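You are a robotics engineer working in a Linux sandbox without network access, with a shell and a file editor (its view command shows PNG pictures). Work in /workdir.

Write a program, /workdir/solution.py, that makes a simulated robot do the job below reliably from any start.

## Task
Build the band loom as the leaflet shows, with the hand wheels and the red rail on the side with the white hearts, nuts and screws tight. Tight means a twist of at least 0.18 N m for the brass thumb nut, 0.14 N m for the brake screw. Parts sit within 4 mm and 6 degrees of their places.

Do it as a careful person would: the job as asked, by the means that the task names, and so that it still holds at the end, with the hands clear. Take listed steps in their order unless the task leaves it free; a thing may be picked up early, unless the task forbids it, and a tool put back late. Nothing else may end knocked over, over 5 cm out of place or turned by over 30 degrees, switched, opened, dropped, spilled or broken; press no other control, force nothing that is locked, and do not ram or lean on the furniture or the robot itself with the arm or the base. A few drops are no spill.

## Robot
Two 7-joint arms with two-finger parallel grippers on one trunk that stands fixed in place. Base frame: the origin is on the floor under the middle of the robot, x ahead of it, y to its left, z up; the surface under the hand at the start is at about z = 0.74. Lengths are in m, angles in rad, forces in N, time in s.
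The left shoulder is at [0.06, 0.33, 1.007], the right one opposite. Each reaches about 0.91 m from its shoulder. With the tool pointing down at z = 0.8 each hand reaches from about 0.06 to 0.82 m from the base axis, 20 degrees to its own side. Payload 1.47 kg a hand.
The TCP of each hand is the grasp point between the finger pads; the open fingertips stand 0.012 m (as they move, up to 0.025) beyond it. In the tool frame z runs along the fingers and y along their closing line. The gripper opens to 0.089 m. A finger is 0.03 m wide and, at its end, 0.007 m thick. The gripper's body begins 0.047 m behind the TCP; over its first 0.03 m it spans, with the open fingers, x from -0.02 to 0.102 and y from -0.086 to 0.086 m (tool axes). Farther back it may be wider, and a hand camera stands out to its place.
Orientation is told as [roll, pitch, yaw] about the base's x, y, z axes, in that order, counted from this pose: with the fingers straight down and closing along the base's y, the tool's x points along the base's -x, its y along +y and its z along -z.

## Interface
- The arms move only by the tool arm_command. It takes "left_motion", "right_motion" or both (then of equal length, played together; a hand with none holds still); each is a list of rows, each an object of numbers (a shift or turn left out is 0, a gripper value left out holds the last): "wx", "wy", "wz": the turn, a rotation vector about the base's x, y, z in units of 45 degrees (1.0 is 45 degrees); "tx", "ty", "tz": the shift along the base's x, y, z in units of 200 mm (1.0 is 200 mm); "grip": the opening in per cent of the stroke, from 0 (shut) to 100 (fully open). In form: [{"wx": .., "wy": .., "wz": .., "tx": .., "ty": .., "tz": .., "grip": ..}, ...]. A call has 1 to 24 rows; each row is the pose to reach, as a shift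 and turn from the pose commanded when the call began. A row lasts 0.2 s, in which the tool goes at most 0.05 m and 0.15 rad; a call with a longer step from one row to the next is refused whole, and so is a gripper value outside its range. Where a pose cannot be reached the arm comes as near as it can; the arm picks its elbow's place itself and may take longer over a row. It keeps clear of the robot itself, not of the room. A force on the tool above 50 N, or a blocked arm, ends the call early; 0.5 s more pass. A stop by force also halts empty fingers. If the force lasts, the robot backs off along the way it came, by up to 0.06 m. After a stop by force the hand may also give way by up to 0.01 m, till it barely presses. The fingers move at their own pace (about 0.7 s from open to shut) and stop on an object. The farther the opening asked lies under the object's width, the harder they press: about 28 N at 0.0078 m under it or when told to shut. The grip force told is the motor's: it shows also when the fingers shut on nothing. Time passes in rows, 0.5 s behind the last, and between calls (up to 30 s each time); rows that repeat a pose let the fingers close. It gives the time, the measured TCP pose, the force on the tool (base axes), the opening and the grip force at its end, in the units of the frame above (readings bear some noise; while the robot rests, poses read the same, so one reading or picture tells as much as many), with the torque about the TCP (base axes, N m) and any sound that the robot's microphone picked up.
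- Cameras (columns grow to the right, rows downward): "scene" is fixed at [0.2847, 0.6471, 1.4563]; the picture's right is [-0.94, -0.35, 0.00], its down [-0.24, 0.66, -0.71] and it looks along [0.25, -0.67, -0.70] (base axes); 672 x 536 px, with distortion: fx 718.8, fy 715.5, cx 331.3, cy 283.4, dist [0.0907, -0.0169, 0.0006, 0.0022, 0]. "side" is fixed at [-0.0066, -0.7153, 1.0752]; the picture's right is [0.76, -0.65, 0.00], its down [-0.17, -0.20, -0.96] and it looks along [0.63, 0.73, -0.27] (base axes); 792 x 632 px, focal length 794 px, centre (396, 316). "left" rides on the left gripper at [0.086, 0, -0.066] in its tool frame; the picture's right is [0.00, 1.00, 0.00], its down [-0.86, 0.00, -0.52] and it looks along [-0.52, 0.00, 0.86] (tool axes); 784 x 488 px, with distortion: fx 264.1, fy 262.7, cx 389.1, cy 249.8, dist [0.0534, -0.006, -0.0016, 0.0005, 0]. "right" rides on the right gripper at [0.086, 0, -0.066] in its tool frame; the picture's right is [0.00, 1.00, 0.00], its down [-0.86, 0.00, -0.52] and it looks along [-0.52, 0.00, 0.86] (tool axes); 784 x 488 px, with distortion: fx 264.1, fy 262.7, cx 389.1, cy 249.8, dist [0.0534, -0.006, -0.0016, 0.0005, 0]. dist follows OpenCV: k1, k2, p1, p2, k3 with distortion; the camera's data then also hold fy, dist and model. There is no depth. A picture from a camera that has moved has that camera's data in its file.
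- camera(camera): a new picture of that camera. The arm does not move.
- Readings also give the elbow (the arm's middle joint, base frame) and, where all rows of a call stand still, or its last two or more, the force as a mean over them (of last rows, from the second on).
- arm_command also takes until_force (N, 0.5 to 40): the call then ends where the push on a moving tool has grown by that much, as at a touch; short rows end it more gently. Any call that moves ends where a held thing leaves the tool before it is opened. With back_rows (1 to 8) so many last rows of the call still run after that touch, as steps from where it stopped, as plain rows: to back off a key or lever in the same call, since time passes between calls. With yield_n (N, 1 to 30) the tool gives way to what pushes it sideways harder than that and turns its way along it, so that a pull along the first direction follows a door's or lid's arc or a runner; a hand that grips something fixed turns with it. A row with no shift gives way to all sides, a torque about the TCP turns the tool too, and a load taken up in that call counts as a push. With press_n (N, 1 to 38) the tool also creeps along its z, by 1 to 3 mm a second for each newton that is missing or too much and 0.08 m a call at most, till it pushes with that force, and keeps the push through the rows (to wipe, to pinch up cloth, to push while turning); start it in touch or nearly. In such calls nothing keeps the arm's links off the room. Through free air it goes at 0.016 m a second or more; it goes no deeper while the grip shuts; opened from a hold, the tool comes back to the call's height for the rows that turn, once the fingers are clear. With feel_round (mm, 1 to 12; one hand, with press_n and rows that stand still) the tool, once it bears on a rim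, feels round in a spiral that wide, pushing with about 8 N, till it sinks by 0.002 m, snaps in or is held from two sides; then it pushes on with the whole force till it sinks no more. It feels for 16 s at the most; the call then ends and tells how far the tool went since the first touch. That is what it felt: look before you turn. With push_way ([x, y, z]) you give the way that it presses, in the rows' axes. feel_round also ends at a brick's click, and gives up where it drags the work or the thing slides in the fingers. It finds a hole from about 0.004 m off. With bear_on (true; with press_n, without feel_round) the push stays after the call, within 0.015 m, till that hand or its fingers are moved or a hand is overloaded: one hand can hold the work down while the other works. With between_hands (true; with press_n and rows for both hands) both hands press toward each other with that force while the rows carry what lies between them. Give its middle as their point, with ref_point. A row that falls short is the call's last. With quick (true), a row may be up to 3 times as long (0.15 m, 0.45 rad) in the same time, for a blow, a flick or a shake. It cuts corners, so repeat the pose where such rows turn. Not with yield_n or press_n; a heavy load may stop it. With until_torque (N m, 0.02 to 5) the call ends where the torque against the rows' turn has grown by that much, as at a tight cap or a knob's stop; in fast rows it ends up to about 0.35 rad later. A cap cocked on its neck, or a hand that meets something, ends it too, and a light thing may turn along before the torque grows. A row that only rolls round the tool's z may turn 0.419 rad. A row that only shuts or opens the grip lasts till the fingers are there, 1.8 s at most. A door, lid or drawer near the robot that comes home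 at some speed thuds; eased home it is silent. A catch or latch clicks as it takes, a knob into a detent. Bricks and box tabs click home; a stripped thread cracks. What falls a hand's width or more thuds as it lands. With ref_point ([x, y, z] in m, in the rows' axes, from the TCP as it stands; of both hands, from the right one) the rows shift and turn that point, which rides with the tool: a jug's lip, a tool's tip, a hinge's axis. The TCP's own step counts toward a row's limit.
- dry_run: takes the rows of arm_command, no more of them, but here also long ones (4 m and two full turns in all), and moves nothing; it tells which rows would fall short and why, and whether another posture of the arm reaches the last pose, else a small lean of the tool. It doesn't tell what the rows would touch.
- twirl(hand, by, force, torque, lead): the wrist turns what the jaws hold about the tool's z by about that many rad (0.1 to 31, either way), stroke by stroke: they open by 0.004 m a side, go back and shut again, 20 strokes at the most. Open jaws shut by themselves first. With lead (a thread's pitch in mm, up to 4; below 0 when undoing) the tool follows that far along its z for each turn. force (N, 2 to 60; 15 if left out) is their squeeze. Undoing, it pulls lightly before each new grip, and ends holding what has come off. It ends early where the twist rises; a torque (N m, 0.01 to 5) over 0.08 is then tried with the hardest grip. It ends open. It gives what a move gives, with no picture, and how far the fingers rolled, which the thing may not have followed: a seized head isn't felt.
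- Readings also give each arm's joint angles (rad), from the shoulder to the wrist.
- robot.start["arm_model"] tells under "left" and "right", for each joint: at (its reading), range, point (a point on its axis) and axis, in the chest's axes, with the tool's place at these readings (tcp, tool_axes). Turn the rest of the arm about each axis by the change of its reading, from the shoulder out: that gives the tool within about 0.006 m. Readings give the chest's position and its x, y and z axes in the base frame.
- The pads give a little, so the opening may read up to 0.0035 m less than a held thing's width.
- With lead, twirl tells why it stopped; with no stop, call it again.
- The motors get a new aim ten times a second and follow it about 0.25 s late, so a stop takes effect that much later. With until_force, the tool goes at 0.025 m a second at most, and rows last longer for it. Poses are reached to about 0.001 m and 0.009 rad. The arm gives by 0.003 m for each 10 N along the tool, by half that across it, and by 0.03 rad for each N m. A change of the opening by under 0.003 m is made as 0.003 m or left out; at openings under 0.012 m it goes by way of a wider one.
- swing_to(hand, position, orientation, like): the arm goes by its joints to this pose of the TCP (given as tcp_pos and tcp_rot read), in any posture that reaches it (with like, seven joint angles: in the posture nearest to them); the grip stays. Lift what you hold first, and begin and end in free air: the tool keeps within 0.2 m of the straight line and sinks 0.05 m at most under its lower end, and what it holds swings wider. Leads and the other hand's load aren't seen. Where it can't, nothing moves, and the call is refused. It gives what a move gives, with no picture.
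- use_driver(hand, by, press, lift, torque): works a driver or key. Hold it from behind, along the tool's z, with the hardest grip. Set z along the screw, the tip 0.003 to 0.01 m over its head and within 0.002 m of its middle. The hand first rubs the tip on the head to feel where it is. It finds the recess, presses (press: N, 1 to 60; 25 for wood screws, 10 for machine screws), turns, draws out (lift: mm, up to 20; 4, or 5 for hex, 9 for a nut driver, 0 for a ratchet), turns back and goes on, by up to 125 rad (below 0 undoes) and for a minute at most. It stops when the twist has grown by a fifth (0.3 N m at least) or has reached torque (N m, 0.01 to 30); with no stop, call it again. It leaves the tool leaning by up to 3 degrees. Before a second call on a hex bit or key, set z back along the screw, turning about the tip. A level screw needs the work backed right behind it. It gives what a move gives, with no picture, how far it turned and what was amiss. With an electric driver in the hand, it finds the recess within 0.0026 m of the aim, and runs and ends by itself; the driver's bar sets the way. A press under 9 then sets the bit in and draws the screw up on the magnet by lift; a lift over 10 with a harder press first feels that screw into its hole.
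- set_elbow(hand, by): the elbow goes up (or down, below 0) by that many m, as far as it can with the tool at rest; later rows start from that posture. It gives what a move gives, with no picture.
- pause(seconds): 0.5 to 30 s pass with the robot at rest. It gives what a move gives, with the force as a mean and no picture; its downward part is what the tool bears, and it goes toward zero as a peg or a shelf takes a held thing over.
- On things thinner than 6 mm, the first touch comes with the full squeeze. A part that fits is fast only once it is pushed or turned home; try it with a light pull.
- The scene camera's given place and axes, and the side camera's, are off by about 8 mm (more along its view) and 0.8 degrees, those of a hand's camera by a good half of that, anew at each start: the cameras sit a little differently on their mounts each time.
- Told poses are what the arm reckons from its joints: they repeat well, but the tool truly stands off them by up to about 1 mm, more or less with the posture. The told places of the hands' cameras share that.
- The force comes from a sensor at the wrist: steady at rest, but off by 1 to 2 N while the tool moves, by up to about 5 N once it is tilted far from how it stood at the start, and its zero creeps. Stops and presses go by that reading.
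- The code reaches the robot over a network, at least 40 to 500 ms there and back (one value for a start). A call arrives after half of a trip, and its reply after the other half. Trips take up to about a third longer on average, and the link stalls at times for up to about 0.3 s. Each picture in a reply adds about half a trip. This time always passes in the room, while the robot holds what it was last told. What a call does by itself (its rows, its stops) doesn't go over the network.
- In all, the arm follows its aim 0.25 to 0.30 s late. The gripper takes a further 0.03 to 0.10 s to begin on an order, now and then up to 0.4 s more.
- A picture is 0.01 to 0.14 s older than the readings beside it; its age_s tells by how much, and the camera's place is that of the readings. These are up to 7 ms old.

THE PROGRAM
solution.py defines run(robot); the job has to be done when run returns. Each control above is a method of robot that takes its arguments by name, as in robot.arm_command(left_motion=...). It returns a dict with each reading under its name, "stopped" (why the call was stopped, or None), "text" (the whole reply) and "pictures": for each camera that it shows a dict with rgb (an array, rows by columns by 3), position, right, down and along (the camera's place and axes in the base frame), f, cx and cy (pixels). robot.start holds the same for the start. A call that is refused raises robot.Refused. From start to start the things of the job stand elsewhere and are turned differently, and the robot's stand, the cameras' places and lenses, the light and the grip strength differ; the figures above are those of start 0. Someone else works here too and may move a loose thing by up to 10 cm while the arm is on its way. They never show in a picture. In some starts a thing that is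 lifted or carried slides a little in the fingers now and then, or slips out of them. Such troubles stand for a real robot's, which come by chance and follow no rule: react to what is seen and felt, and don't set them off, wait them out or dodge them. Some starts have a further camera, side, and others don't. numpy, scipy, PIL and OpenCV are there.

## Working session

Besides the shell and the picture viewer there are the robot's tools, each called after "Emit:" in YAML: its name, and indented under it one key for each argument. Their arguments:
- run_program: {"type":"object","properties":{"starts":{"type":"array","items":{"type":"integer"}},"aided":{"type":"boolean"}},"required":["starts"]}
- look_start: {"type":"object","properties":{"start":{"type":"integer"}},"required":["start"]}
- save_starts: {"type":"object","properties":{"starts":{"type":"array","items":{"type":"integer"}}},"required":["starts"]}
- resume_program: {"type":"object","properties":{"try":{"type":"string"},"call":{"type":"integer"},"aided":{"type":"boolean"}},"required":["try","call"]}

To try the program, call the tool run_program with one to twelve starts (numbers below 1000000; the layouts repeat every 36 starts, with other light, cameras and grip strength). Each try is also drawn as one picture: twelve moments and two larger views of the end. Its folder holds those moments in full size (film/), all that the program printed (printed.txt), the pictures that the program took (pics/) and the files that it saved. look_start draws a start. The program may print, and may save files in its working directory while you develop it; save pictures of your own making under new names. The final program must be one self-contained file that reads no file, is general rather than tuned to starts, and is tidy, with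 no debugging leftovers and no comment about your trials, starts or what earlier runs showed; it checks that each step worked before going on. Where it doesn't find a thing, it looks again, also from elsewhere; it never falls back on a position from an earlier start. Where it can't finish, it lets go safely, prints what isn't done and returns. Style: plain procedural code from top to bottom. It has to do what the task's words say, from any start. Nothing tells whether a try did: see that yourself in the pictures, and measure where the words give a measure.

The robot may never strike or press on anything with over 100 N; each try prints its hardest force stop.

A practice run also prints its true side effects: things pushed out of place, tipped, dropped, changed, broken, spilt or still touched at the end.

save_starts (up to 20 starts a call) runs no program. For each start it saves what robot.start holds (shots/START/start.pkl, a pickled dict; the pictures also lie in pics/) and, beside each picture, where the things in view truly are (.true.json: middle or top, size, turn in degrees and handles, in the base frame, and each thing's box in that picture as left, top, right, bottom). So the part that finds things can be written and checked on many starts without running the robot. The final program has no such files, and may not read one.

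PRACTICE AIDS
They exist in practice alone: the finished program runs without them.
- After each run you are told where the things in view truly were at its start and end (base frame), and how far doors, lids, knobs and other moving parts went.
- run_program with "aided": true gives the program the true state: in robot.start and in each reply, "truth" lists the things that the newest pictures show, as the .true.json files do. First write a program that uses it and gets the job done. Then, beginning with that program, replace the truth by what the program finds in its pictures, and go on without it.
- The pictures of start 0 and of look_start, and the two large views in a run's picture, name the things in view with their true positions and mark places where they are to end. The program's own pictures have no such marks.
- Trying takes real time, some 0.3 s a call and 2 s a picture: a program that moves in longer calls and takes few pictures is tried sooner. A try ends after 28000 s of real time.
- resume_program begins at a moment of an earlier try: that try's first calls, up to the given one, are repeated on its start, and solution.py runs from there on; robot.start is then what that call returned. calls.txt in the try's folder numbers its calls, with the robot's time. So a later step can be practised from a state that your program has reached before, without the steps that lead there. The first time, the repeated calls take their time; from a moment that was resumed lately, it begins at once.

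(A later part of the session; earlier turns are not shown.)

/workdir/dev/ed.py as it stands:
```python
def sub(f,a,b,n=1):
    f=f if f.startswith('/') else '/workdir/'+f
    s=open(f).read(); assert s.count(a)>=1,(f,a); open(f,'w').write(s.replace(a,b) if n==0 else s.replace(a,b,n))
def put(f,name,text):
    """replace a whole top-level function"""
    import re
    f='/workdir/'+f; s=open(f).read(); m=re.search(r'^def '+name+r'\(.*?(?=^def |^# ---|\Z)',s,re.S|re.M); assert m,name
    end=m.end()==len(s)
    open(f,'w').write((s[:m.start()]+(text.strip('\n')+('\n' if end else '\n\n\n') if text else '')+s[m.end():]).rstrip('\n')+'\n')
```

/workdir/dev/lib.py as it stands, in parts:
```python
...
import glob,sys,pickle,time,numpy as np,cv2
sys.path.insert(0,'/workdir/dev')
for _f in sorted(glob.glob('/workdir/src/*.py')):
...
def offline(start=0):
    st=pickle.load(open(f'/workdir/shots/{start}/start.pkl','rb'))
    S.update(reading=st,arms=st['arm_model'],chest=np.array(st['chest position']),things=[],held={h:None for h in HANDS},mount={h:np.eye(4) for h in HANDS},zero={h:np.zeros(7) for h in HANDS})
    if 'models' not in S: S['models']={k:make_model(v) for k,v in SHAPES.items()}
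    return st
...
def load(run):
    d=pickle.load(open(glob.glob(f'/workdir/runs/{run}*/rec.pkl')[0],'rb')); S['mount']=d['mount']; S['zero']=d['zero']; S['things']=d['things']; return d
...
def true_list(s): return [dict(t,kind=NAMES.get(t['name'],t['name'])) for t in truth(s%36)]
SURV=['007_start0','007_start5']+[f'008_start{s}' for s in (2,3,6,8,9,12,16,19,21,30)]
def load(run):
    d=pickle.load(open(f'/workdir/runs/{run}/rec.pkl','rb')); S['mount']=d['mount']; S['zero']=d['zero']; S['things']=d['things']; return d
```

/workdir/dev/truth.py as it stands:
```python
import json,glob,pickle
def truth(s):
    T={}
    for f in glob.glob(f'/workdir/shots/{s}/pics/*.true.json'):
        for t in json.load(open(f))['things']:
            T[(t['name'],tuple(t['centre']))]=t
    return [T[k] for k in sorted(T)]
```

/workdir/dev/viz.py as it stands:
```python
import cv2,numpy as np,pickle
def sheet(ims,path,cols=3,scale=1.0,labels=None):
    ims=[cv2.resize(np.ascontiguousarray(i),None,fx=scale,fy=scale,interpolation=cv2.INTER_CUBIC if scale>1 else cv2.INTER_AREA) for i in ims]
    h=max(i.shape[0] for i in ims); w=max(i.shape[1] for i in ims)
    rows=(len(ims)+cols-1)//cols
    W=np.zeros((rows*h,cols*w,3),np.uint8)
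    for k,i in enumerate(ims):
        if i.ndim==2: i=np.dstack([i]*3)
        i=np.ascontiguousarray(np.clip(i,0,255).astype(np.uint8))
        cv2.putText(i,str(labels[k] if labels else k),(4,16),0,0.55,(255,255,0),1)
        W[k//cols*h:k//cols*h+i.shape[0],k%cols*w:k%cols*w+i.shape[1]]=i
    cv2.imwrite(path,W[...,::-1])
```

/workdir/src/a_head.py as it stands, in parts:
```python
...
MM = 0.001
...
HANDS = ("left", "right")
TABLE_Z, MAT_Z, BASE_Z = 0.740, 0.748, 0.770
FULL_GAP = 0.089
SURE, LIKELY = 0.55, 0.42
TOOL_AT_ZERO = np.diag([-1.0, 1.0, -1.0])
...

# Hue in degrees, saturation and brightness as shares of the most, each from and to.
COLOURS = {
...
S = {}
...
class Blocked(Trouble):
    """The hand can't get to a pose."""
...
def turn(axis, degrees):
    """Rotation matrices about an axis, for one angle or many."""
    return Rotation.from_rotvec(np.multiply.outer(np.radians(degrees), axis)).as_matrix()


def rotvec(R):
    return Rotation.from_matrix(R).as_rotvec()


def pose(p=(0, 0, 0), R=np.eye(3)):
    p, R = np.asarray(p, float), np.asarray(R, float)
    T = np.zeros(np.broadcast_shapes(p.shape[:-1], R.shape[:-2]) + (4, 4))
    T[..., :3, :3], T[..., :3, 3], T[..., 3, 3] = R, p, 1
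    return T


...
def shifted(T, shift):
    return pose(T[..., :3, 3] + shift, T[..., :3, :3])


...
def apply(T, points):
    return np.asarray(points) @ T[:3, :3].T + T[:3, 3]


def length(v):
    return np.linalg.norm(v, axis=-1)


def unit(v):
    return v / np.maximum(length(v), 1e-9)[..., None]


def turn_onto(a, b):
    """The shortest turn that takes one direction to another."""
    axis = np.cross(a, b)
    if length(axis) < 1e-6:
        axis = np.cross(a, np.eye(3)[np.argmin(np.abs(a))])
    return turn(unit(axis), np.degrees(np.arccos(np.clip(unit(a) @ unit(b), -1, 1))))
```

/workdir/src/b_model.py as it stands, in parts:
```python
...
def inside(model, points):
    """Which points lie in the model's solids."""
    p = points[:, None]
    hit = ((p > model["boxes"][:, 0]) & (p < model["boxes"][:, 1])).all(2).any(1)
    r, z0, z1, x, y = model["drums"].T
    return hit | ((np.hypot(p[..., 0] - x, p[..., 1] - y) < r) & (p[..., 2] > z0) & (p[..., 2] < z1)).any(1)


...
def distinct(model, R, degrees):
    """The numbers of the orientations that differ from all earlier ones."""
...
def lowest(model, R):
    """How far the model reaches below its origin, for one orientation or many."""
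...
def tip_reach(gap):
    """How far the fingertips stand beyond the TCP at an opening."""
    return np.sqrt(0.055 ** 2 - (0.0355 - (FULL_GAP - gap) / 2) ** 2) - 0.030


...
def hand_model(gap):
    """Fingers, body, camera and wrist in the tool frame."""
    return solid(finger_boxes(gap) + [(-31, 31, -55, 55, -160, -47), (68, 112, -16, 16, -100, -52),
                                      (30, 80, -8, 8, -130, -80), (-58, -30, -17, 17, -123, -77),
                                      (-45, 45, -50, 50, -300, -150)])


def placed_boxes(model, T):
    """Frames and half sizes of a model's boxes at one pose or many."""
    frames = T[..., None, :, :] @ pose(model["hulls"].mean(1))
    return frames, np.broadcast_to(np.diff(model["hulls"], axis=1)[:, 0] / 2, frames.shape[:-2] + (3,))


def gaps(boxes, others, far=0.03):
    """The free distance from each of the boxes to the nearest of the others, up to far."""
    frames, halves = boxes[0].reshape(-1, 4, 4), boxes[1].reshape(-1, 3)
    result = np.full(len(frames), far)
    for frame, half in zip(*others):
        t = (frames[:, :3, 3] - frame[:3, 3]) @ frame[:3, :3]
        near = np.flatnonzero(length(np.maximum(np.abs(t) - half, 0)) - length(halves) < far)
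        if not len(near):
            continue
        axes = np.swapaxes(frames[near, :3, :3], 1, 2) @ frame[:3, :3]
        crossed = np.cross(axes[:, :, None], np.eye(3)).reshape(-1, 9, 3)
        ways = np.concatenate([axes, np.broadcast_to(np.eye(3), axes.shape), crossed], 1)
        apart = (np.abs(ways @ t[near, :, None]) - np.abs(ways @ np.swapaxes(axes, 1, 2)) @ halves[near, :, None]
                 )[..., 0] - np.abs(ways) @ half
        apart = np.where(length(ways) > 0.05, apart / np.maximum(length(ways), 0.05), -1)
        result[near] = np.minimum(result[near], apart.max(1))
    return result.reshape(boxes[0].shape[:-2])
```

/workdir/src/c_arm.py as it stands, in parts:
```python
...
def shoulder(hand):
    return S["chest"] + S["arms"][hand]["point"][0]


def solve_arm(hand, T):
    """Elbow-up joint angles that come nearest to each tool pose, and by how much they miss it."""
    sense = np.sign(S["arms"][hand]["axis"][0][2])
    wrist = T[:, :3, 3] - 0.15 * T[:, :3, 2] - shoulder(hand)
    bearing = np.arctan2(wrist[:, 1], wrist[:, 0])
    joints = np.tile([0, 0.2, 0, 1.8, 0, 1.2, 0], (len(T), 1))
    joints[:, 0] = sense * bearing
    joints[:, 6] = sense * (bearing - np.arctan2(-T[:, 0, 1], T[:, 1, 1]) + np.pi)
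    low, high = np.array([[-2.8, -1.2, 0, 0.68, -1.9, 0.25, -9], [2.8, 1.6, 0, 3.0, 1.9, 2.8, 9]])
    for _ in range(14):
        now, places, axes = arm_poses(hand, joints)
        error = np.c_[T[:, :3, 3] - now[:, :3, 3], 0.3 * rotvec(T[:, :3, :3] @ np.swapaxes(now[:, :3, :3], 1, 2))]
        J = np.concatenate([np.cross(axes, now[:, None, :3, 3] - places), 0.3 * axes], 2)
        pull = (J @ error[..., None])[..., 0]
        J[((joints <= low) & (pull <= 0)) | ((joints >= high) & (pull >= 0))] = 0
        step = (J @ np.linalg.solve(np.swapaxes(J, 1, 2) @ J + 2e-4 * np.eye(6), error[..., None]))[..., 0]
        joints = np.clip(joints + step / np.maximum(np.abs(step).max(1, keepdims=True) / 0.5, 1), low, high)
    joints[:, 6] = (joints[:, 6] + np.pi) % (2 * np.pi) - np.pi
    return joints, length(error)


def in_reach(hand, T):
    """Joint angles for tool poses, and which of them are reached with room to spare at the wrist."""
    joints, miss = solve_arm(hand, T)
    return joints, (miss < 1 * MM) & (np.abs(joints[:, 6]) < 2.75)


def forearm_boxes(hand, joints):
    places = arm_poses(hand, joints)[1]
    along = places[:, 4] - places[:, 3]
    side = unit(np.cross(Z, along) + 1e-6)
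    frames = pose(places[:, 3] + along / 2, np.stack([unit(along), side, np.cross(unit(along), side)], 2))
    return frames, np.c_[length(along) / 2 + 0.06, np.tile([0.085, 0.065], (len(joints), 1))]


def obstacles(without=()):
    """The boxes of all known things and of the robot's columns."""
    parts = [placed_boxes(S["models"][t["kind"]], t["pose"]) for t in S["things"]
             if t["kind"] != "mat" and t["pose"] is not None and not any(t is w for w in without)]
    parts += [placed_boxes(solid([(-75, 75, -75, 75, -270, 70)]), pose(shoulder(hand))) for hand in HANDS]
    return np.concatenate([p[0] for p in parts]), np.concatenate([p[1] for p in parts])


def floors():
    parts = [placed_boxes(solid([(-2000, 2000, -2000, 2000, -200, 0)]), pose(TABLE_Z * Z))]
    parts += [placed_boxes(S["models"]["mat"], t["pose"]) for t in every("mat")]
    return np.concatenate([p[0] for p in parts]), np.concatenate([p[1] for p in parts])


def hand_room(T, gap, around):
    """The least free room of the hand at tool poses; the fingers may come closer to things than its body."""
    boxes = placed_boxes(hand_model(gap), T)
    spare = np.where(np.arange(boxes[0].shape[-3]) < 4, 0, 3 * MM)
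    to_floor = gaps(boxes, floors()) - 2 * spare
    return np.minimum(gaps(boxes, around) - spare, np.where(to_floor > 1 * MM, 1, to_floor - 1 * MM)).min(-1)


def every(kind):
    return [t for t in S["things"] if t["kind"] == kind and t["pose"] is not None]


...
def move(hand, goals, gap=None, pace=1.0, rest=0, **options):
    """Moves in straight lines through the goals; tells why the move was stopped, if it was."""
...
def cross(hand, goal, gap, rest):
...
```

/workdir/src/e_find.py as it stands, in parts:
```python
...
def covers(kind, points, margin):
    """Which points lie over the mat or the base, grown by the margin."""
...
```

```bash
cd /workdir && python3 - <<'EOF'
import sys; sys.path.insert(0,'/workdir/dev')
from ed import *
sub('src/a_head.py','''# Hue in degrees''','''# Grips in mm: the closing axis, the width there, the points to grip and how far the fingertips may reach past them.
POST_POINTS = [(0, 0, -21), (0, 0, 0), (0, 0, 21)]
RAIL_GRIPS = [(Y, 18, [(0, 0, 3), (-45, 0, 3), (45, 0, 3)], (8, 3.5, 0, -4)), (Z, 11.7, [(0, 0, 3.15)], (6, 0, -4))]
GRIPS = {
    "notched post": [(Y, 18, POST_POINTS, (11, 3, -5)), (X, 32, POST_POINTS, (11, 3, -5))],
    "grooved post": [(X, 32, POST_POINTS, (11, 3)), (Y, 36, POST_POINTS, (11, 3))],
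    "warp beam": [(Y, 40, [(0, 0, -8)], (12, 7))],
    "cloth beam": [(Y, 30.8, [(0, 0, -8)], (12, 7))],
    "red rail": RAIL_GRIPS,
    "blue rail": RAIL_GRIPS,
    "washer": [(Y, 23.2, [(0, 0, 0)], (8, 2, 0.5, -1.5, -3.5)), (Z, 7.6, [(0, 0, 0)], (6, 0))],
    "nut": [(Y, 25.6, [(0, 0, 2)], (6, 3.5, 1.5, -1, -3)), (Z, 14, [(0, 0, 0)], (7, 0))],
    "screw": [(Y, 25.2, [(0, 0, 11)], (8, 5, 3, 1.5, 0))],
    "heddle": [(X, 11.6, [(0, 0, 37)], (6,)), (Y, 66, [(0, 0, 37)], (6, 2, -2, -7))],
}

# Hue in degrees''')
sub('src/a_head.py','FULL_GAP = 0.089\n','FULL_GAP, PLAY, APPROACH = 0.089, 0.014, 0.06\n')
open('src/g_plan.py','w').write('''

# ---------------------------------------------------------------- planning grips

def grips_of(kind):
    """Tool poses in a thing's frame, the widths there, and costs that are low for a broad hold near the middle."""
    model = S["models"][kind]
    if "grips" not in model:
        across, back = (a.ravel() * MM for a in np.meshgrid(np.arange(-14.5, 15), np.arange(0.5, 25)))
        rows = []
        for axis, width, points, insets in GRIPS[kind]:
            width, reach = width * MM, tip_reach(width * MM)
            pads = [np.c_[across, np.full(across.shape, side * (width / 2 - 0.5 * MM)), reach - back] for side in (-1, 1)]
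            R = (turn_onto(Y, axis) @ turn(Y, np.arange(0, 360, 15))[:, None] @ turn(Z, [0, 180])).reshape(-1, 3, 3)
            for point, inset in itertools.product(np.array(points) * MM, np.array(insets) * MM):
                tools = pose(point - R[:, :, 2] * (reach - inset), R)
                room = gaps(placed_boxes(hand_model(width + PLAY), tools), placed_boxes(model, np.eye(4))).min(1)
                for T in tools[room > 4 * MM]:
                    rows.append((T, width, min(inside(model, apply(T, pad)).sum() for pad in pads), length(point)))
        tools, widths, areas, offsets = map(np.array, zip(*rows))
        share = areas / min(areas.max(), 250)
        costs = 0.25 / np.clip(share, 0.01, 1) + 5 * offsets
        model["grips"] = dict(tools=tools[share > 0.15], widths=widths[share > 0.15], costs=costs[share > 0.15])
    return model["grips"]


def variants(model, T):
    """The poses in which a thing looks just as it does at this one."""
    if not model["round"]:
        return T @ pose(R=model["flips"])
    level = unit(np.cross(Z, T[:3, 2])) if abs(T[2, 2]) < 0.9999 else Y
    R = np.stack([np.cross(level, T[:3, 2]), level, T[:3, 2]], 1)
    return pose(T[:3, 3], (R @ model["flips"][:, None] @ turn(Z, np.arange(0, 360, 15))).reshape(-1, 3, 3))


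def aligned(model, T, goal):
    """The pose that is as good as the goal and needs the least turn from T."""
    options = goal[:3, :3] @ model["flips"]
    if model["round"]:
        options = [turn_onto(T[:3, 2], R[:, 2]) @ T[:3, :3] for R in options]
    return pose(goal[:3, 3], max(options, key=lambda R: np.trace(R.T @ T[:3, :3])))


def backed(T, distance):
    return shifted(T, -distance * T[..., :3, 2])


def efforts(tools, gap, rise, around):
    """For both hands, what it costs to work at each tool pose: coming along the fingers and going straight up."""
    costs = np.full((2, len(tools)), np.inf)
    ok = np.flatnonzero((tools[:, 2, 2] < -0.38) & (np.abs(tools[:, 2, 1]) < 0.72))
    room = np.full(len(tools), 0.008)
    for back, up in ((0, 0), (APPROACH / 2, 0), (APPROACH, 0), (0, rise / 2), (0, rise)):
        if len(ok):
            room[ok] = np.minimum(room[ok], hand_room(shifted(backed(tools[ok], back), up * Z), gap, around))
            ok = ok[room[ok] > 0.6 * MM]
    for k, hand in enumerate(HANDS):
        near = ok[length(tools[ok, :3, 3] - 0.25 * tools[ok, :3, 2] - shoulder(hand)) < 0.8]
        if len(near):
            poses = np.concatenate([tools[near], backed(tools[near], APPROACH), shifted(tools[near], rise * Z)])
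            joints, reached = in_reach(hand, poses)
            reached &= gaps(forearm_boxes(hand, joints), around) > 0.01
            joints, reached = joints.reshape(3, -1, 7), reached.reshape(3, -1).all(0)
            strain = 0.02 * joints[0, :, 6] ** 2 + 0.1 * joints[0, :, 4] ** 2 + 2 * np.maximum(0.9 - joints[..., 3].min(0), 0)
            slant = 2.5 * (1 + tools[near, 2, 2]) + 1.5 * np.abs(tools[near, 2, 1])
            costs[k, near] = np.where(reached, strain + slant + 120 * (0.008 - room[near]), np.inf)
    return costs


def holds(kind, spot, around, wanted):
    """For both hands and each of the wanted grips: the least cost and the tool pose of holding a thing at a spot."""
    grips = grips_of(kind)
    tools = variants(S["models"][kind], spot_pose(spot))[:, None] @ grips["tools"]
    if spot.get("torque"):
        wanted = wanted & (grips["tools"][:, 2, 2] < -0.999)
    costs = np.full((2,) + tools.shape[:2], np.inf)
    for width in np.unique(grips["widths"][wanted]):
        some = wanted & (grips["widths"] == width)
        costs[:, :, some] = efforts(tools[:, some].reshape(-1, 4, 4), width + PLAY, spot["depth"] + HOVER,
                                    around).reshape(2, len(tools), -1)
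    return costs.min(1), tools[costs.argmin(1), np.arange(len(wanted))]


def make_spot(on, at, depth=0, **details):
    """A place for a part, given in the frame of the thing it is on; depth is how far the part goes down into it."""
    return dict(on=on, at=at, depth=depth, **details)


def spot_pose(spot):
    return spot["on"]["pose"] @ spot["at"]


def stopovers(thing, rests, around):
    """Free places where a thing can be put down to be gripped anew or by the other hand."""
    model, mat = S["models"][thing["kind"]], every("mat")[0]
    x, y = np.meshgrid(np.arange(-0.15, 0.151, 0.015), np.arange(-0.39, 0.391, 0.015))
    points = np.c_[x.ravel(), y.ravel(), np.zeros(x.size)]
    frames = mat["pose"] @ pose(points + 0.03 * Z)
    room = gaps((frames, np.tile([1e-3, 1e-3, 0.03], (len(points), 1))), around, 0.08)
    reach = np.max([length(frames[:, :2, 3] - shoulder(hand)[:2]) for hand in HANDS], 0)
    worth, spots = np.minimum(room, 0.065) - 0.15 * np.abs(reach - 0.58), []
    for _ in range(3):
        point = points[np.argmax(np.where(room > min(model["radius"], 0.025) + 0.008, worth, -9))]
        worth = worth - 0.05 * (length(points - point) < 0.12)
        for up in rests:
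            R = turn(Z, np.arange(0, 360, 45)) @ turn_onto(up, Z)
            spots += [make_spot(mat, pose(point + lowest(model, r) * Z, r)) for r in R[distinct(model, R, 10)]]
    spots = [spot for spot in spots if gaps(placed_boxes(model, spot_pose(spot)), around).min() > 0.01
             and covers("mat", apply(spot_pose(spot), model["body"]), -0.01).all()]
    if thing["kind"] == "screw":
        holes = [make_spot(block, pose(np.array([x, 0, 5.5 + sunk]) * MM), (22 - sunk) * MM, drop=sunk * MM, extra=sunk / 30)
                 for block in every("screw block") for x in (-30, 30) for sunk in (1, 8, 13)]
        spots = [spot for spot in spots if spot["at"][2, 2] < 0.5] + [
            hole for hole in holes if all(length(other["pose"][:3, 3] - spot_pose(hole)[:3, 3]) > 0.02
                                          for other in every("screw") if other is not thing)]
    return spots


def route(thing, goal, hops):
    """The cheapest way of a thing to its goal in so many moves at the most: its cost and its first move."""
    kind, around = thing["kind"], obstacles([thing])
    model, grips = S["models"][kind], grips_of(kind)
    wanted = np.ones(len(grips["costs"]), bool)
    spots = [goal, make_spot(thing, np.eye(4), thing.get("depth", 0.018))]
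    options = [holds(kind, spot, around, wanted) for spot in spots]
    if hops > 1:
        if hops == 2:
            wanted = np.isfinite(options[0][0]).any(0) | np.isfinite(options[1][0]).any(0)
        spots += stopovers(thing, model["rests"][:1 if hops == 2 else 4], around)
        options += [holds(kind, spot, around, wanted) for spot in spots[2:]]
    costs = np.array([option[0] + grips["costs"] / 2 + spot.get("extra", 0) for option, spot in zip(options, spots)])
    moves = np.array([(costs + cost).min((1, 2)) for cost in costs]) + 1.2
    remaining = np.r_[0, np.full(len(spots) - 1, np.inf)]
    for _ in range(hops - 1):
        remaining = np.minimum(remaining, (moves + remaining).min(1))
    remaining[1] = np.inf
    stop = np.argmin(moves[1] + remaining)
    k, g = np.unravel_index(np.argmin(costs[1] + costs[stop]), costs.shape[1:])
    return dict(cost=moves[1, stop] + remaining[stop], thing=thing, spot=spots[stop], hand=HANDS[k], width=grips["widths"][g],
                take=options[1][1][k, g], put=options[stop][1][k, g])


def plan(things, goal):
    """The next move for whichever of the things gets to the goal most easily."""
    for hops, good in ((1, 4), (2, 9), (3, 99)):
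        best = min((route(thing, goal, hops) for thing in things), key=lambda way: way["cost"])
        if best["cost"] < good:
            return best
    raise Blocked(f"no way to grip the {things[0]['kind']} was found")
''')
sub('src/a_head.py','FULL_GAP, PLAY, APPROACH = 0.089, 0.014, 0.06\n','FULL_GAP, PLAY, APPROACH, HOVER = 0.089, 0.014, 0.06, 0.012\n')
open('src/i_task.py','w').write('''

# ---------------------------------------------------------------- the loom

def seats():
    """The leaflet's steps 2 to 9: for each part, where it goes."""
    base, rail = every("base")[0], every("red rail")[0]
    along, across = turn(Z, 90), turn(Y, 90)
    rows = [("notched post", base, (x, y, 20), along, 14, 0) for y in (-110, 110) for x in (68, -68)]
    rows += [("grooved post", base, (x, 0, 20), turn(Z, -90 * np.sign(x)), 104, 0) for x in (59, -59)]
    rows += [("warp beam", base, (0, 110, 40), across, 20, 0), ("cloth beam", base, (0, -110, 40), across, 20, 0)]
    rows += [("red rail", base, (-68, 0, 56.7), along, 36, 0), ("blue rail", base, (68, 0, 56.7), along, 36, 0)]
    rows += [("washer", base, (x, 0, 69.5), along, 24.3, 0) for x in (68, -68)]
    rows += [("nut", base, (x, 0, 97), along, 0, 0.26) for x in (68, -68)]
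    rows += [("screw", rail, (x, 0, 24.5), along, 0, 0.2) for x in (110, -110)]
    rows += [("heddle", base, (0, 0, 45), along, 54, 0)]
    return [make_spot(on, pose(np.array(at) * MM, R), depth * MM, kind=kind, torque=torque, part=None)
            for kind, on, at, R, depth, torque in rows]
''')
EOF
cd dev; cat > p1.py <<'EOF'
from lib import *
offline()
def tl(T): return f"{np.degrees(np.arccos(-T[2,2])):.0f}"
for run in [SURV[int(a)] for a in sys.argv[1:]]:
    d=load(run); s=int(run.split('start')[1]); S['things']=pickle.load(open(f'/workdir/runs/{run}/found.pkl','rb')); out=[]
    t00=time.time()
    for seat in seats():
        o=seat['kind']
        for n in range(4):
            t0=time.time(); loose=[t for t in every(seat['kind']) if not t.get('done')]
            if not loose: break
            try: w=plan(loose,seat)
            except Blocked as e: o+=' BLOCKED'; break
            o+=f" {w['hand'][0]}{w['cost']:.1f}/w{w['width']*1000:.0f}/t{tl(w['take'])}>{tl(w['put'])}"+(f"/{time.time()-t0:.0f}s" if time.time()-t0>5 else '')
            w['thing']['pose']=shifted(spot_pose(w['spot']),-Z*w['spot'].get('drop',0))
            if w['spot'] is seat: w['thing']['done']=True; break
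        out.append(o)
    print(s,f'{time.time()-t00:.0f}s',' | '.join(out),flush=True)
EOF
export OMP_NUM_THREADS=1; (python3 p1.py 0 1 2 > /tmp/e1.txt 2>&1 & python3 p1.py 6 7 8 > /tmp/e2.txt 2>&1; wait); cat /tmp/e1.txt /tmp/e2.txt
```

```text
0 97s notched post l1.5/w18/t0>0 | notched post l1.5/w18/t0>0 | notched post l1.5/w18/t0>0 | notched post l1.6/w32/t0>0 | grooved post l1.6/w32/t0>0 | grooved post l1.7/w32/t0>0 | warp beam r1.5/w40/t0>0 | cloth beam r1.5/w31/t0>0 | red rail l1.7/w18/t1>0 | blue rail r3.0/w18/t0>0 | washer BLOCKED | washer BLOCKED | nut r1.7/w26/t0>0 | nut BLOCKED | screw l7.3/w25/t24>45 r5.6/w25/t15>15 r5.6/w25/t15>15 r5.6/w25/t15>15 | screw r5.6/w25/t15>15 r5.6/w25/t15>15 r5.6/w25/t15>15 r5.6/w25/t15>15 | heddle r2.5/w12/t23>15
5 114s notched post l1.7/w32/t15>15 | notched post l1.5/w18/t0>0 | notched post l1.7/w18/t15>15 | notched post l2.3/w18/t30>30 | grooved post l1.8/w32/t15>15 | grooved post l1.6/w32/t0>0 | warp beam l1.7/w40/t15>15 | cloth beam r1.7/w31/t0>0 | red rail l2.1/w18/t0>0 | blue rail BLOCKED | washer BLOCKED | washer BLOCKED | nut BLOCKED | nut l1.7/w26/t0>0 | screw BLOCKED | screw r6.1/w25/t45>45/6s r1.9/w25/t0>0 | heddle r3.3/w12/t0>0 l1.7/w12/t0>0
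2 101s notched post l1.5/w18/t0>0 | notched post l1.5/w32/t0>0 | notched post l4.7/w32/t0>0/27s l3.1/w32/t45>45 | notched post l5.1/w18/t15>15/13s l3.4/w18/t30>60 | grooved post l1.6/w32/t0>0 | grooved post l1.6/w32/t0>0 | warp beam l1.5/w40/t0>0 | cloth beam r2.0/w31/t15>15 | red rail r1.7/w18/t0>0 | blue rail r2.3/w18/t0>0 | washer BLOCKED | washer BLOCKED | nut l3.7/w26/t15>15 r1.7/w26/t0>0 | nut r3.7/w26/t15>15 l1.7/w26/t0>0 | screw l7.2/w25/t30>60/7s l1.9/w25/t0>0 | screw l7.2/w25/t33>60 l1.9/w25/t0>0 | heddle r1.7/w12/t0>0
9 154s notched post l1.5/w32/t0>0 | notched post l1.5/w18/t0>0 | notched post l5.0/w18/t15>15/25s l3.2/w18/t45>45 | notched post l5.0/w32/t0>0/13s r3.6/w32/t45>45 | grooved post l1.6/w32/t0>0 | grooved post l5.0/w32/t0>0/9s r3.5/w32/t45>45 | warp beam r1.5/w40/t0>0 | cloth beam r1.7/w31/t0>0 | red rail l1.7/w18/t0>0 | blue rail l2.3/w18/t0>0 | washer BLOCKED | washer BLOCKED | nut r1.7/w26/t0>0 | nut l1.7/w26/t0>0 | screw BLOCKED | screw BLOCKED | heddle r1.6/w12/t0>0
12 81s notched post l1.5/w32/t0>0 | notched post l1.5/w18/t0>0 | notched post l1.5/w18/t0>0 | notched post l1.5/w18/t0>0 | grooved post l1.7/w32/t0>0 | grooved post l6.6/w36/t10>15/9s l4.8/w36/t45>45 l1.6/w32/t0>0 | warp beam r1.5/w40/t0>0 | cloth beam r1.6/w31/t0>0 | red rail r1.7/w18/t1>0 | blue rail l2.3/w18/t0>0 | washer BLOCKED | washer BLOCKED | nut l1.7/w26/t0>0 | nut l5.4/w26/t56>30 l1.7/w26/t0>0 | screw l6.5/w25/t45>45/7s r1.9/w25/t0>0 | screw BLOCKED | heddle r1.7/w12/t1>0
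/workdir/dev/p1.py:3: RuntimeWarning: invalid value encountered in arccos
  def tl(T): return f"{np.degrees(np.arccos(-T[2,2])):.0f}"
16 68s notched post l2.2/w32/t30>30 | notched post l1.6/w32/t0>0 | notched post l1.6/w32/t0>0 | notched post l2.3/w32/t30>30 | grooved post l1.8/w32/t15>15 | grooved post l4.9/w36/t30>60 l1.6/w32/t0>0 | warp beam r1.5/w40/t0>nan | cloth beam r1.7/w31/t0>nan | red rail l1.7/w18/t1>0 | blue rail r1.8/w18/t0>0 | washer BLOCKED | washer BLOCKED | nut r1.8/w26/t0>0 | nut l2.1/w26/t17>0 | screw r6.0/w25/t45>45/6s r2.1/w25/t0>0 | screw BLOCKED | heddle r1.6/w12/t0>0
```

```bash
cd /workdir/dev; cat > p2.py <<'EOF'
from lib import *
offline()
print(S['arms']['left']['range'])
for s in range(36):
    T=true_list(s); o=[]
    for t in T:
        if 'rail' in t['kind']:
            c=np.array(t['centre']); a=np.radians(t['yaw']); u=np.array([np.cos(a),np.sin(a),0])
            dd=[min(length((c+u*k-shoulder(h))[:2]) for h in HANDS) for k in (0,-.1,.1)]
            if dd[0]>.68: o.append(f"{t['kind']} {c} yaw {t['yaw']} tilt {t['tilt']} d {np.round(dd,3)}")
    w=[t for t in T if t['kind']=='warp beam']
    if w:
        b=np.array(w[0]['centre'])+[-.002,.225,0]; ds=min(length((b+[.068,0,0]-shoulder(h))[:2]) for h in HANDS)
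        if o or ds>.69: print(s,b[:2].round(2),round(ds,3),*o)
for z in(.77,.8,.87,.95):
    r=np.arange(.6,.8,.002); T=pose(np.c_[.06+r,0*r+.33,0*r+z],turn(Z,180)@TOOL_AT_ZERO); j,ok=in_reach('left',T); print(z,r[ok].max(),j[ok][-1].round(2))
import cProfile,pstats
d=load(SURV[2]); S['things']=pickle.load(open(f'/workdir/runs/{SURV[2]}/found.pkl','rb'))
t=[t for t in every('notched post') if t['pose'][2,2]<.5][0]; grips_of('notched post')
cProfile.run('route(t,seats()[0],3)','/tmp/prof'); pstats.Stats('/tmp/prof').sort_stats('tottime').print_stats(8)
EOF
OMP_NUM_THREADS=1 python3 p2.py | cut -c1-200
```

```text
[[-3.05433, 3.05433], [-2.02458, 2.05949], [-3.05433, 3.05433], [-0.05236, 3.15905], [-3.05433, 3.05433], [-1.65806, 3.10669], [-3.05433, 3.05433]]
3 [0.56 0.03] 0.642 blue rail [ 0.702 -0.062  0.757] yaw -92.0 tilt 0 d [0.696 0.708 0.66 ]
5 [0.66 0.13] 0.697 blue rail [ 0.809 -0.148  0.757] yaw -81.0 tilt 0 d [0.771 0.785 0.769]
7 [0.56 0.03] 0.642 blue rail [ 0.688 -0.066  0.757] yaw -85.0 tilt 0 d [0.681 0.686 0.658]
8 [ 0.56 -0.02] 0.647 blue rail [ 0.692 -0.02   0.757] yaw -90.0 tilt 0 d [0.704 0.68  0.666]
10 [ 0.56 -0.02] 0.647 blue rail [ 0.692 -0.02   0.757] yaw -90.0 tilt 0 d [0.704 0.68  0.666]
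14 [ 0.61 -0.02] 0.691 blue rail [ 0.742 -0.02   0.757] yaw -90.0 tilt 0 d [0.749 0.726 0.714]
16 [ 0.61 -0.07] 0.67 blue rail [ 0.748 -0.224  0.757] yaw -97.0 tilt 0 d [0.696 0.73  0.676]
17 [0.61 0.08] 0.667 blue rail [ 0.765 -0.046  0.753] yaw -101.0 tilt 3 d [0.76  0.775 0.711]
20 [0.56 0.13] 0.602 blue rail [0.707 0.101 0.757] yaw -92.0 tilt 0 d [0.686 0.663 0.723]
22 [0.56 0.03] 0.642 blue rail [0.692 0.03  0.757] yaw -90.0 tilt 0 d [0.699 0.663 0.683]
23 [0.61 0.03] 0.687 blue rail [0.742 0.03  0.757] yaw -90.0 tilt 0 d [0.745 0.711 0.73 ]
25 [ 0.56 -0.02] 0.647 blue rail [ 0.692 -0.02   0.757] yaw -90.0 tilt 0 d [0.704 0.68  0.666]
26 [0.61 0.08] 0.667 blue rail [0.742 0.08  0.757] yaw -90.0 tilt 0 d [0.726 0.698 0.749]
28 [ 0.56 -0.02] 0.647 blue rail [ 0.692 -0.02   0.757] yaw -90.0 tilt 0 d [0.704 0.68  0.666]
29 [ 0.56 -0.02] 0.647 blue rail [ 0.692 -0.02   0.757] yaw -90.0 tilt 0 d [0.704 0.68  0.666]
31 [ 0.56 -0.07] 0.625 blue rail [ 0.692 -0.014  0.757] yaw -96.0 tilt 0 d [0.707 0.687 0.658]
32 [0.56 0.03] 0.642 blue rail [0.692 0.03  0.757] yaw -90.0 tilt 0 d [0.699 0.663 0.683]
34 [ 0.56 -0.07] 0.625 blue rail [ 0.692 -0.07   0.757] yaw -90.0 tilt 0 d [0.683 0.699 0.652]
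0.77 0.7180000000000001 [-0.    1.22  0.    0.69  0.    1.23 -0.  ]
0.8 0.7180000000000001 [-0.    1.18  0.    0.68  0.    1.28 -0.  ]
0.87 0.7100000000000001 [-0.    1.07  0.    0.68  0.    1.39 -0.  ]
0.95 0.6900000000000001 [-0.    0.94  0.    0.68  0.    1.52 -0.  ]
Thu Dec 31 23:39:46 2026    /tmp/prof

         4837245 function calls in 11.472 seconds

   Ordered by: internal time
   List reduced from 200 to 8 due to restriction <8>

   ncalls  tottime  percall  cumtime  percall filename:lineno(function)
   122491    2.320    0.000    2.320    0.000 {method 'reduce' of 'numpy.ufunc' objects}
     1128    1.824    0.002    5.274    0.005 /workdir/src/b_model.py:156(gaps)
     2625    1.755    0.001    2.666    0.001 /workdir/src/c_arm.py:4(arm_poses)
      175    0.545    0.003    5.762    0.033 /workdir/src/c_arm.py:22(solve_arm)
     2450    0.463    0.000    2.106    0.001 /workdir/src/a_head.py:103(rotvec)
```

```bash
cd /workdir && python3 - <<'EOF'
import sys; sys.path.insert(0,'/workdir/dev')
from ed import *
sub('src/a_head.py','return np.linalg.norm(v, axis=-1)','return np.sqrt(np.einsum("...i,...i", v, v))')
sub('src/c_arm.py','''0.3 * rotvec(T[:, :3, :3] @ np.swapaxes(now[:, :3, :3], 1, 2))]''','''0.15 * np.cross(now[:, :3, :3], T[:, :3, :3], axis=1).sum(2)]''')
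sub('src/c_arm.py','''    return joints, length(error)''','''    return joints, length(error) + (np.einsum("nij,nij->n", now[:, :3, :3], T[:, :3, :3]) < 2)''')
sub('src/b_model.py','''    result = np.full(len(frames), far)
    for frame, half in zip(*others):
        t = (frames[:, :3, 3] - frame[:3, 3]) @ frame[:3, :3]
        near = np.flatnonzero(length(np.maximum(np.abs(t) - half, 0)) - length(halves) < far)
''','''    result, middles, radii = np.full(len(frames), far), frames[:, :3, 3].copy(), length(halves)
    for frame, half in zip(*others):
        t = (middles - frame[:3, 3]) @ frame[:3, :3]
        near = np.flatnonzero(length(np.maximum(np.abs(t) - half, 0)) - radii < result)
''')
put('src/c_arm.py','hand_room','''
def hand_room(T, gap, around, far=0.03):
    """The least free room of the hand at tool poses; the fingers may come closer to things than its body."""
    boxes = placed_boxes(hand_model(gap), T)
    spare = np.where(np.arange(boxes[0].shape[-3]) < 4, 0, 3 * MM)
    to_floor = gaps(boxes, floors(), 0.008) - 2 * spare
    return np.minimum(gaps(boxes, around, far) - spare, np.where(to_floor > 1 * MM, 1, to_floor - 1 * MM)).min(-1)
''')
put('src/g_plan.py','grips_of','''
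def grips_of(kind):
    """Tool poses in a thing's frame, the widths there, and costs that are low for a broad hold near the middle."""
    model = S["models"][kind]
    if "grips" not in model:
        across, back = (a.ravel() * MM for a in np.meshgrid(np.arange(-14.5, 15), np.arange(0.5, 25)))
        found = []
        for axis, width, points, insets in GRIPS[kind]:
            width, reach, rows = width * MM, tip_reach(width * MM), []
            pads = [np.c_[across, np.full(across.shape, side * (width / 2 - 0.5 * MM)), reach - back] for side in (-1, 1)]
            R = (turn_onto(Y, axis) @ turn(Y, np.arange(0, 360, 15))[:, None] @ turn(Z, [0, 180])).reshape(-1, 3, 3)
            asides = (0, -0.01, 0.01) if model["size"] < 0.06 else (0,)
            for point, inset, aside in itertools.product(np.array(points) * MM, np.array(insets) * MM, asides):
                tools = pose(point - R @ [aside, 0, reach - inset], R)
                room = gaps(placed_boxes(hand_model(width + PLAY), tools), placed_boxes(model, np.eye(4))).min(1)
                rows += [(T, min(inside(model, apply(T, pad)).sum() for pad in pads), length(point), aside)
                         for T in tools[room > 4 * MM]]
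            broadest = min(max(row[1] for row in rows), 250)
            found += [(T, width, 0.25 * broadest / min(area, broadest) + 5 * offset + 50 * abs(aside), aside == 0)
                      for T, area, offset, aside in rows if area > 0.15 * broadest]
        model["grips"] = dict(zip(("tools", "widths", "costs", "centred"), map(np.array, zip(*found))))
    return model["grips"]
''')
sub('src/g_plan.py','up * Z), gap, around))','up * Z), gap, around, 0.011))')
put('src/g_plan.py','holds','''
def holds(kind, spot, around, wanted, play, leans=(0,), lifts=(0,)):
    """For both hands and each wanted grip: the least cost and the tool pose of holding a thing at a spot.

    A thing may lean about its x in the closing fingers, or be let go a little above its spot, at a cost.
    """
    grips, T = grips_of(kind), spot_pose(spot)
    changes = list(itertools.product(leans, lifts))
    poses = np.array([variants(S["models"][kind], shifted(T @ pose(R=turn(X, lean)), lift * Z)) for lean, lift in changes])
    tools = poses.reshape(-1, 1, 4, 4) @ grips["tools"]
    if spot.get("torque"):
        wanted = wanted & (grips["tools"][:, 2, 2] < -0.999) & grips["centred"]
    costs = np.full((2,) + tools.shape[:2], np.inf)
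    for width in np.unique(grips["widths"][wanted]):
        some = wanted & (grips["widths"] == width)
        costs[:, :, some] = efforts(tools[:, some].reshape(-1, 4, 4), width + play, spot["depth"] + HOVER,
                                    around).reshape(2, len(tools), -1)
    costs += np.repeat([abs(lean) / 12 + 30 * lift for lean, lift in changes], poses.shape[1])[:, None]
    return costs.min(1), tools[costs.argmin(1), np.arange(len(wanted))]
''')
sub('src/g_plan.py','''        holes = [make_spot(block, pose(np.array([x, 0, 5.5 + sunk]) * MM), (22 - sunk) * MM, drop=sunk * MM, extra=sunk / 30)
                 for block in every("screw block") for x in (-30, 30) for sunk in (1, 8, 13)]
''','''        holes = [make_spot(block, pose(np.array([x, 0, 5.5]) * MM), 22 * MM, lifts=(0, 0.007, 0.012))
                 for block in every("screw block") for x in (-30, 30)]
''')
put('src/g_plan.py','route','''
def route(thing, goal, hops, play):
    """The cheapest way of a thing to its goal in so many moves at the most: its cost and its first move."""
    kind, around = thing["kind"], obstacles([thing])
    model, grips = S["models"][kind], grips_of(kind)
    wanted = grips["centred"] | (play < PLAY)
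    spots = [goal, make_spot(thing, np.eye(4), thing.get("depth", 0.018))]
    put = [holds(kind, goal, around, wanted, play)]
    take = put + [holds(kind, spots[1], around, wanted, play, leans=(0, -10, 10, -18, 18) if "rail" in kind else (0,))]
    put = put + [(np.full(put[0][0].shape, np.inf), None)]
    wanted = (grips["centred"] & (hops > 2)) | np.isfinite(take[0][0]).any(0) | np.isfinite(take[1][0]).any(0)
    for spot in stopovers(thing, around) if hops > 1 and np.isfinite(take[1][0]).any() else []:
        spots.append(spot)
        take.append(holds(kind, spot, around, wanted, play))
        put.append(holds(kind, spot, around, wanted, play, lifts=spot["lifts"]) if "lifts" in spot else take[-1])
    leaving, arriving = (np.array([costs + grips["costs"] / 2 for costs, _ in options]) for options in (take, put))
    moves = np.array([(arriving + costs).min((1, 2)) for costs in leaving]) + 1.2
    remaining = np.r_[0, np.full(len(spots) - 1, np.inf)]
    for _ in range(hops - 1):
        remaining = np.minimum(remaining, (moves + remaining).min(1))
    stop = np.argmin(moves[1] + remaining)
    k, g = np.unravel_index(np.argmin(leaving[1] + arriving[stop]), leaving.shape[1:])
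    return dict(cost=moves[1, stop] + remaining[stop], thing=thing, spot=spots[stop], hand=HANDS[k], play=play,
                grip=grips["tools"][g], width=grips["widths"][g], take=take[1][1][k, g], put=put[stop][1][k, g])
''')
sub('src/g_plan.py','def stopovers(thing, rests, around):','def stopovers(thing, around):')
sub('src/g_plan.py','''        for up in rests:
''','''        for up in model["rests"]:
''')
sub('src/g_plan.py','''    model, grips = S["models"][kind], grips_of(kind)
    wanted = grips["centred"] | (play''','''    grips = grips_of(kind)
    wanted = grips["centred"] | (play''')
put('src/g_plan.py','plan','''
def plan(things, goal):
    """The next move for one of the things, the one that gets to the goal most easily if any gets there at once."""
    best = min((route(thing, goal, 1, PLAY) for thing in things), key=lambda way: way["cost"])
    for thing, (hops, play, good) in itertools.product(things, ((2, PLAY, 3.3), (3, PLAY / 2, 9))):
        if best["cost"] > (good if thing is things[0] else 99):
            best = min(best, route(thing, goal, hops, play), key=lambda way: way["cost"])
    if best["cost"] > 99:
        raise Blocked(f"no way to grip the {things[0]['kind']} was found")
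    return best
''')
sub('dev/p1.py',"shifted(spot_pose(w['spot']),-Z*w['spot'].get('drop',0))","spot_pose(w['spot'])")
sub('dev/p1.py',"np.arccos(-T[2,2])","np.arccos(min(-T[2,2],1))")
sub('dev/p1.py',"""/w{w['width']*1000:.0f}/t""","""/w{w['width']*1000:.0f}{'n' if w['play']<PLAY else ''}/t""")
sub('dev/p1.py',"        out.append(o)","        if len(o.split())>len(seat['kind'].split())+1 or 'BLOCK' in o or w['cost']>2.5: out.append(o)")
EOF
cd dev; export OMP_NUM_THREADS=1; (python3 p1.py 1 2 3 4 5  > /tmp/e1.txt 2>&1 & python3 p1.py 6 7 8 9 10 11 > /tmp/e2.txt 2>&1; wait); cat /tmp/e1.txt /tmp/e2.txt
```

```text
5 44s blue rail r5.7/w18/t18>0 l1.7/w18/t0>0 | nut BLOCKED | screw BLOCKED | screw r6.2/w25/t45>45 r1.9/w25/t0>0 | heddle r3.3/w12/t0>0 l1.7/w12/t0>0
2 24s notched post l4.7/w32/t0>0 l3.1/w32/t45>45 | notched post l5.1/w18/t15>15 l3.4/w18/t30>60 | nut l3.2/w26/t15>15 r1.5/w26/t0>0 | nut r3.2/w26/t15>15 l1.5/w26/t0>0 | screw l7.2/w25/t33>60 l1.9/w25/t0>0 | screw l7.2/w25/t30>60 l1.9/w25/t0>0
3 33s notched post l3.7/w32/t30>30 l1.5/w18/t0>0 | notched post l4.8/w18/t0>0 l3.2/w18/t45>45 | grooved post l6.4/w36n/t0>0/6s l4.8/w36/t45>45 l1.6/w32/t0>0 | screw r9.5/w25n/t13>15/7s r6.0/w25/t45>46 r1.9/w25/t2>0 | screw BLOCKED
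6 27s grooved post l4.8/w32/t0>0 r3.3/w32/t45>45 | screw r8.5/w25n/t0>24/9s l4.9/w25/t36>30/6s r1.9/w25/t0>0 | screw r6.0/w25/t60>30 l1.9/w25/t0>0
8 33s notched post r5.0/w18/t15>15 l3.2/w18/t45>45 | nut l2.5/w26/t18>0 | nut l4.1/w26/t36>30 l1.5/w26/t0>0 | screw r6.5/w25/t30>60 r1.9/w25/t0>0 | screw r6.8/w25n/t0>24/13s l4.8/w25/t36>30/5s r1.9/w25/t0>0
9 31s notched post l5.0/w18/t15>15 l3.2/w18/t45>45 | notched post l5.0/w32/t0>0 r3.6/w32/t45>45 | grooved post l5.0/w32/t0>0 r3.5/w32/t45>45 | screw l8.6/w25n/t15>24/9s l4.9/w25/t36>30 r1.9/w25/t0>0 | screw BLOCKED
12 32s grooved post l6.6/w36n/t10>15/6s l4.8/w36/t45>45 l1.6/w32/t0>0 | nut l4.8/w26/t56>30 l1.5/w26/t0>0 | screw l6.5/w25/t45>45 r1.9/w25/t0>0 | screw BLOCKED
16 17s grooved post l4.9/w36/t30>60 l1.6/w32/t0>0 | washer l3.2/w23/t0>0 r1.6/w23/t0>0 | screw r6.1/w25/t45>45 r1.9/w25/t0>0 | screw BLOCKED
19 44s cloth beam r2.6/w31/t15>15 | nut BLOCKED | screw r7.1/w25/t30>60 l1.9/w25/t0>0 | screw r6.9/w25n/t0>24/15s l5.1/w25/t51>15/6s r1.9/w25/t0>0
21 32s nut l3.2/w26/t15>15 r1.5/w26/t0>0 | screw l6.9/w25n/t15>9/15s l5.0/w25/t36>30 r2.1/w25/t0>0 | screw l4.6/w25/t7>15 r1.9/w25/t0>0
30 45s notched post l5.3/w32/t0>0 r3.6/w32/t30>60 | notched post l4.9/w32/t15>15 r3.3/w32/t45>45 | screw l7.6/w25n/t0>24/12s l4.9/w25/t36>30/5s r1.9/w25/t0>0 | screw l10.8/w25n/t11>60/9s l6.5/w25/t30>60 r1.9/w25/t0>0
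```

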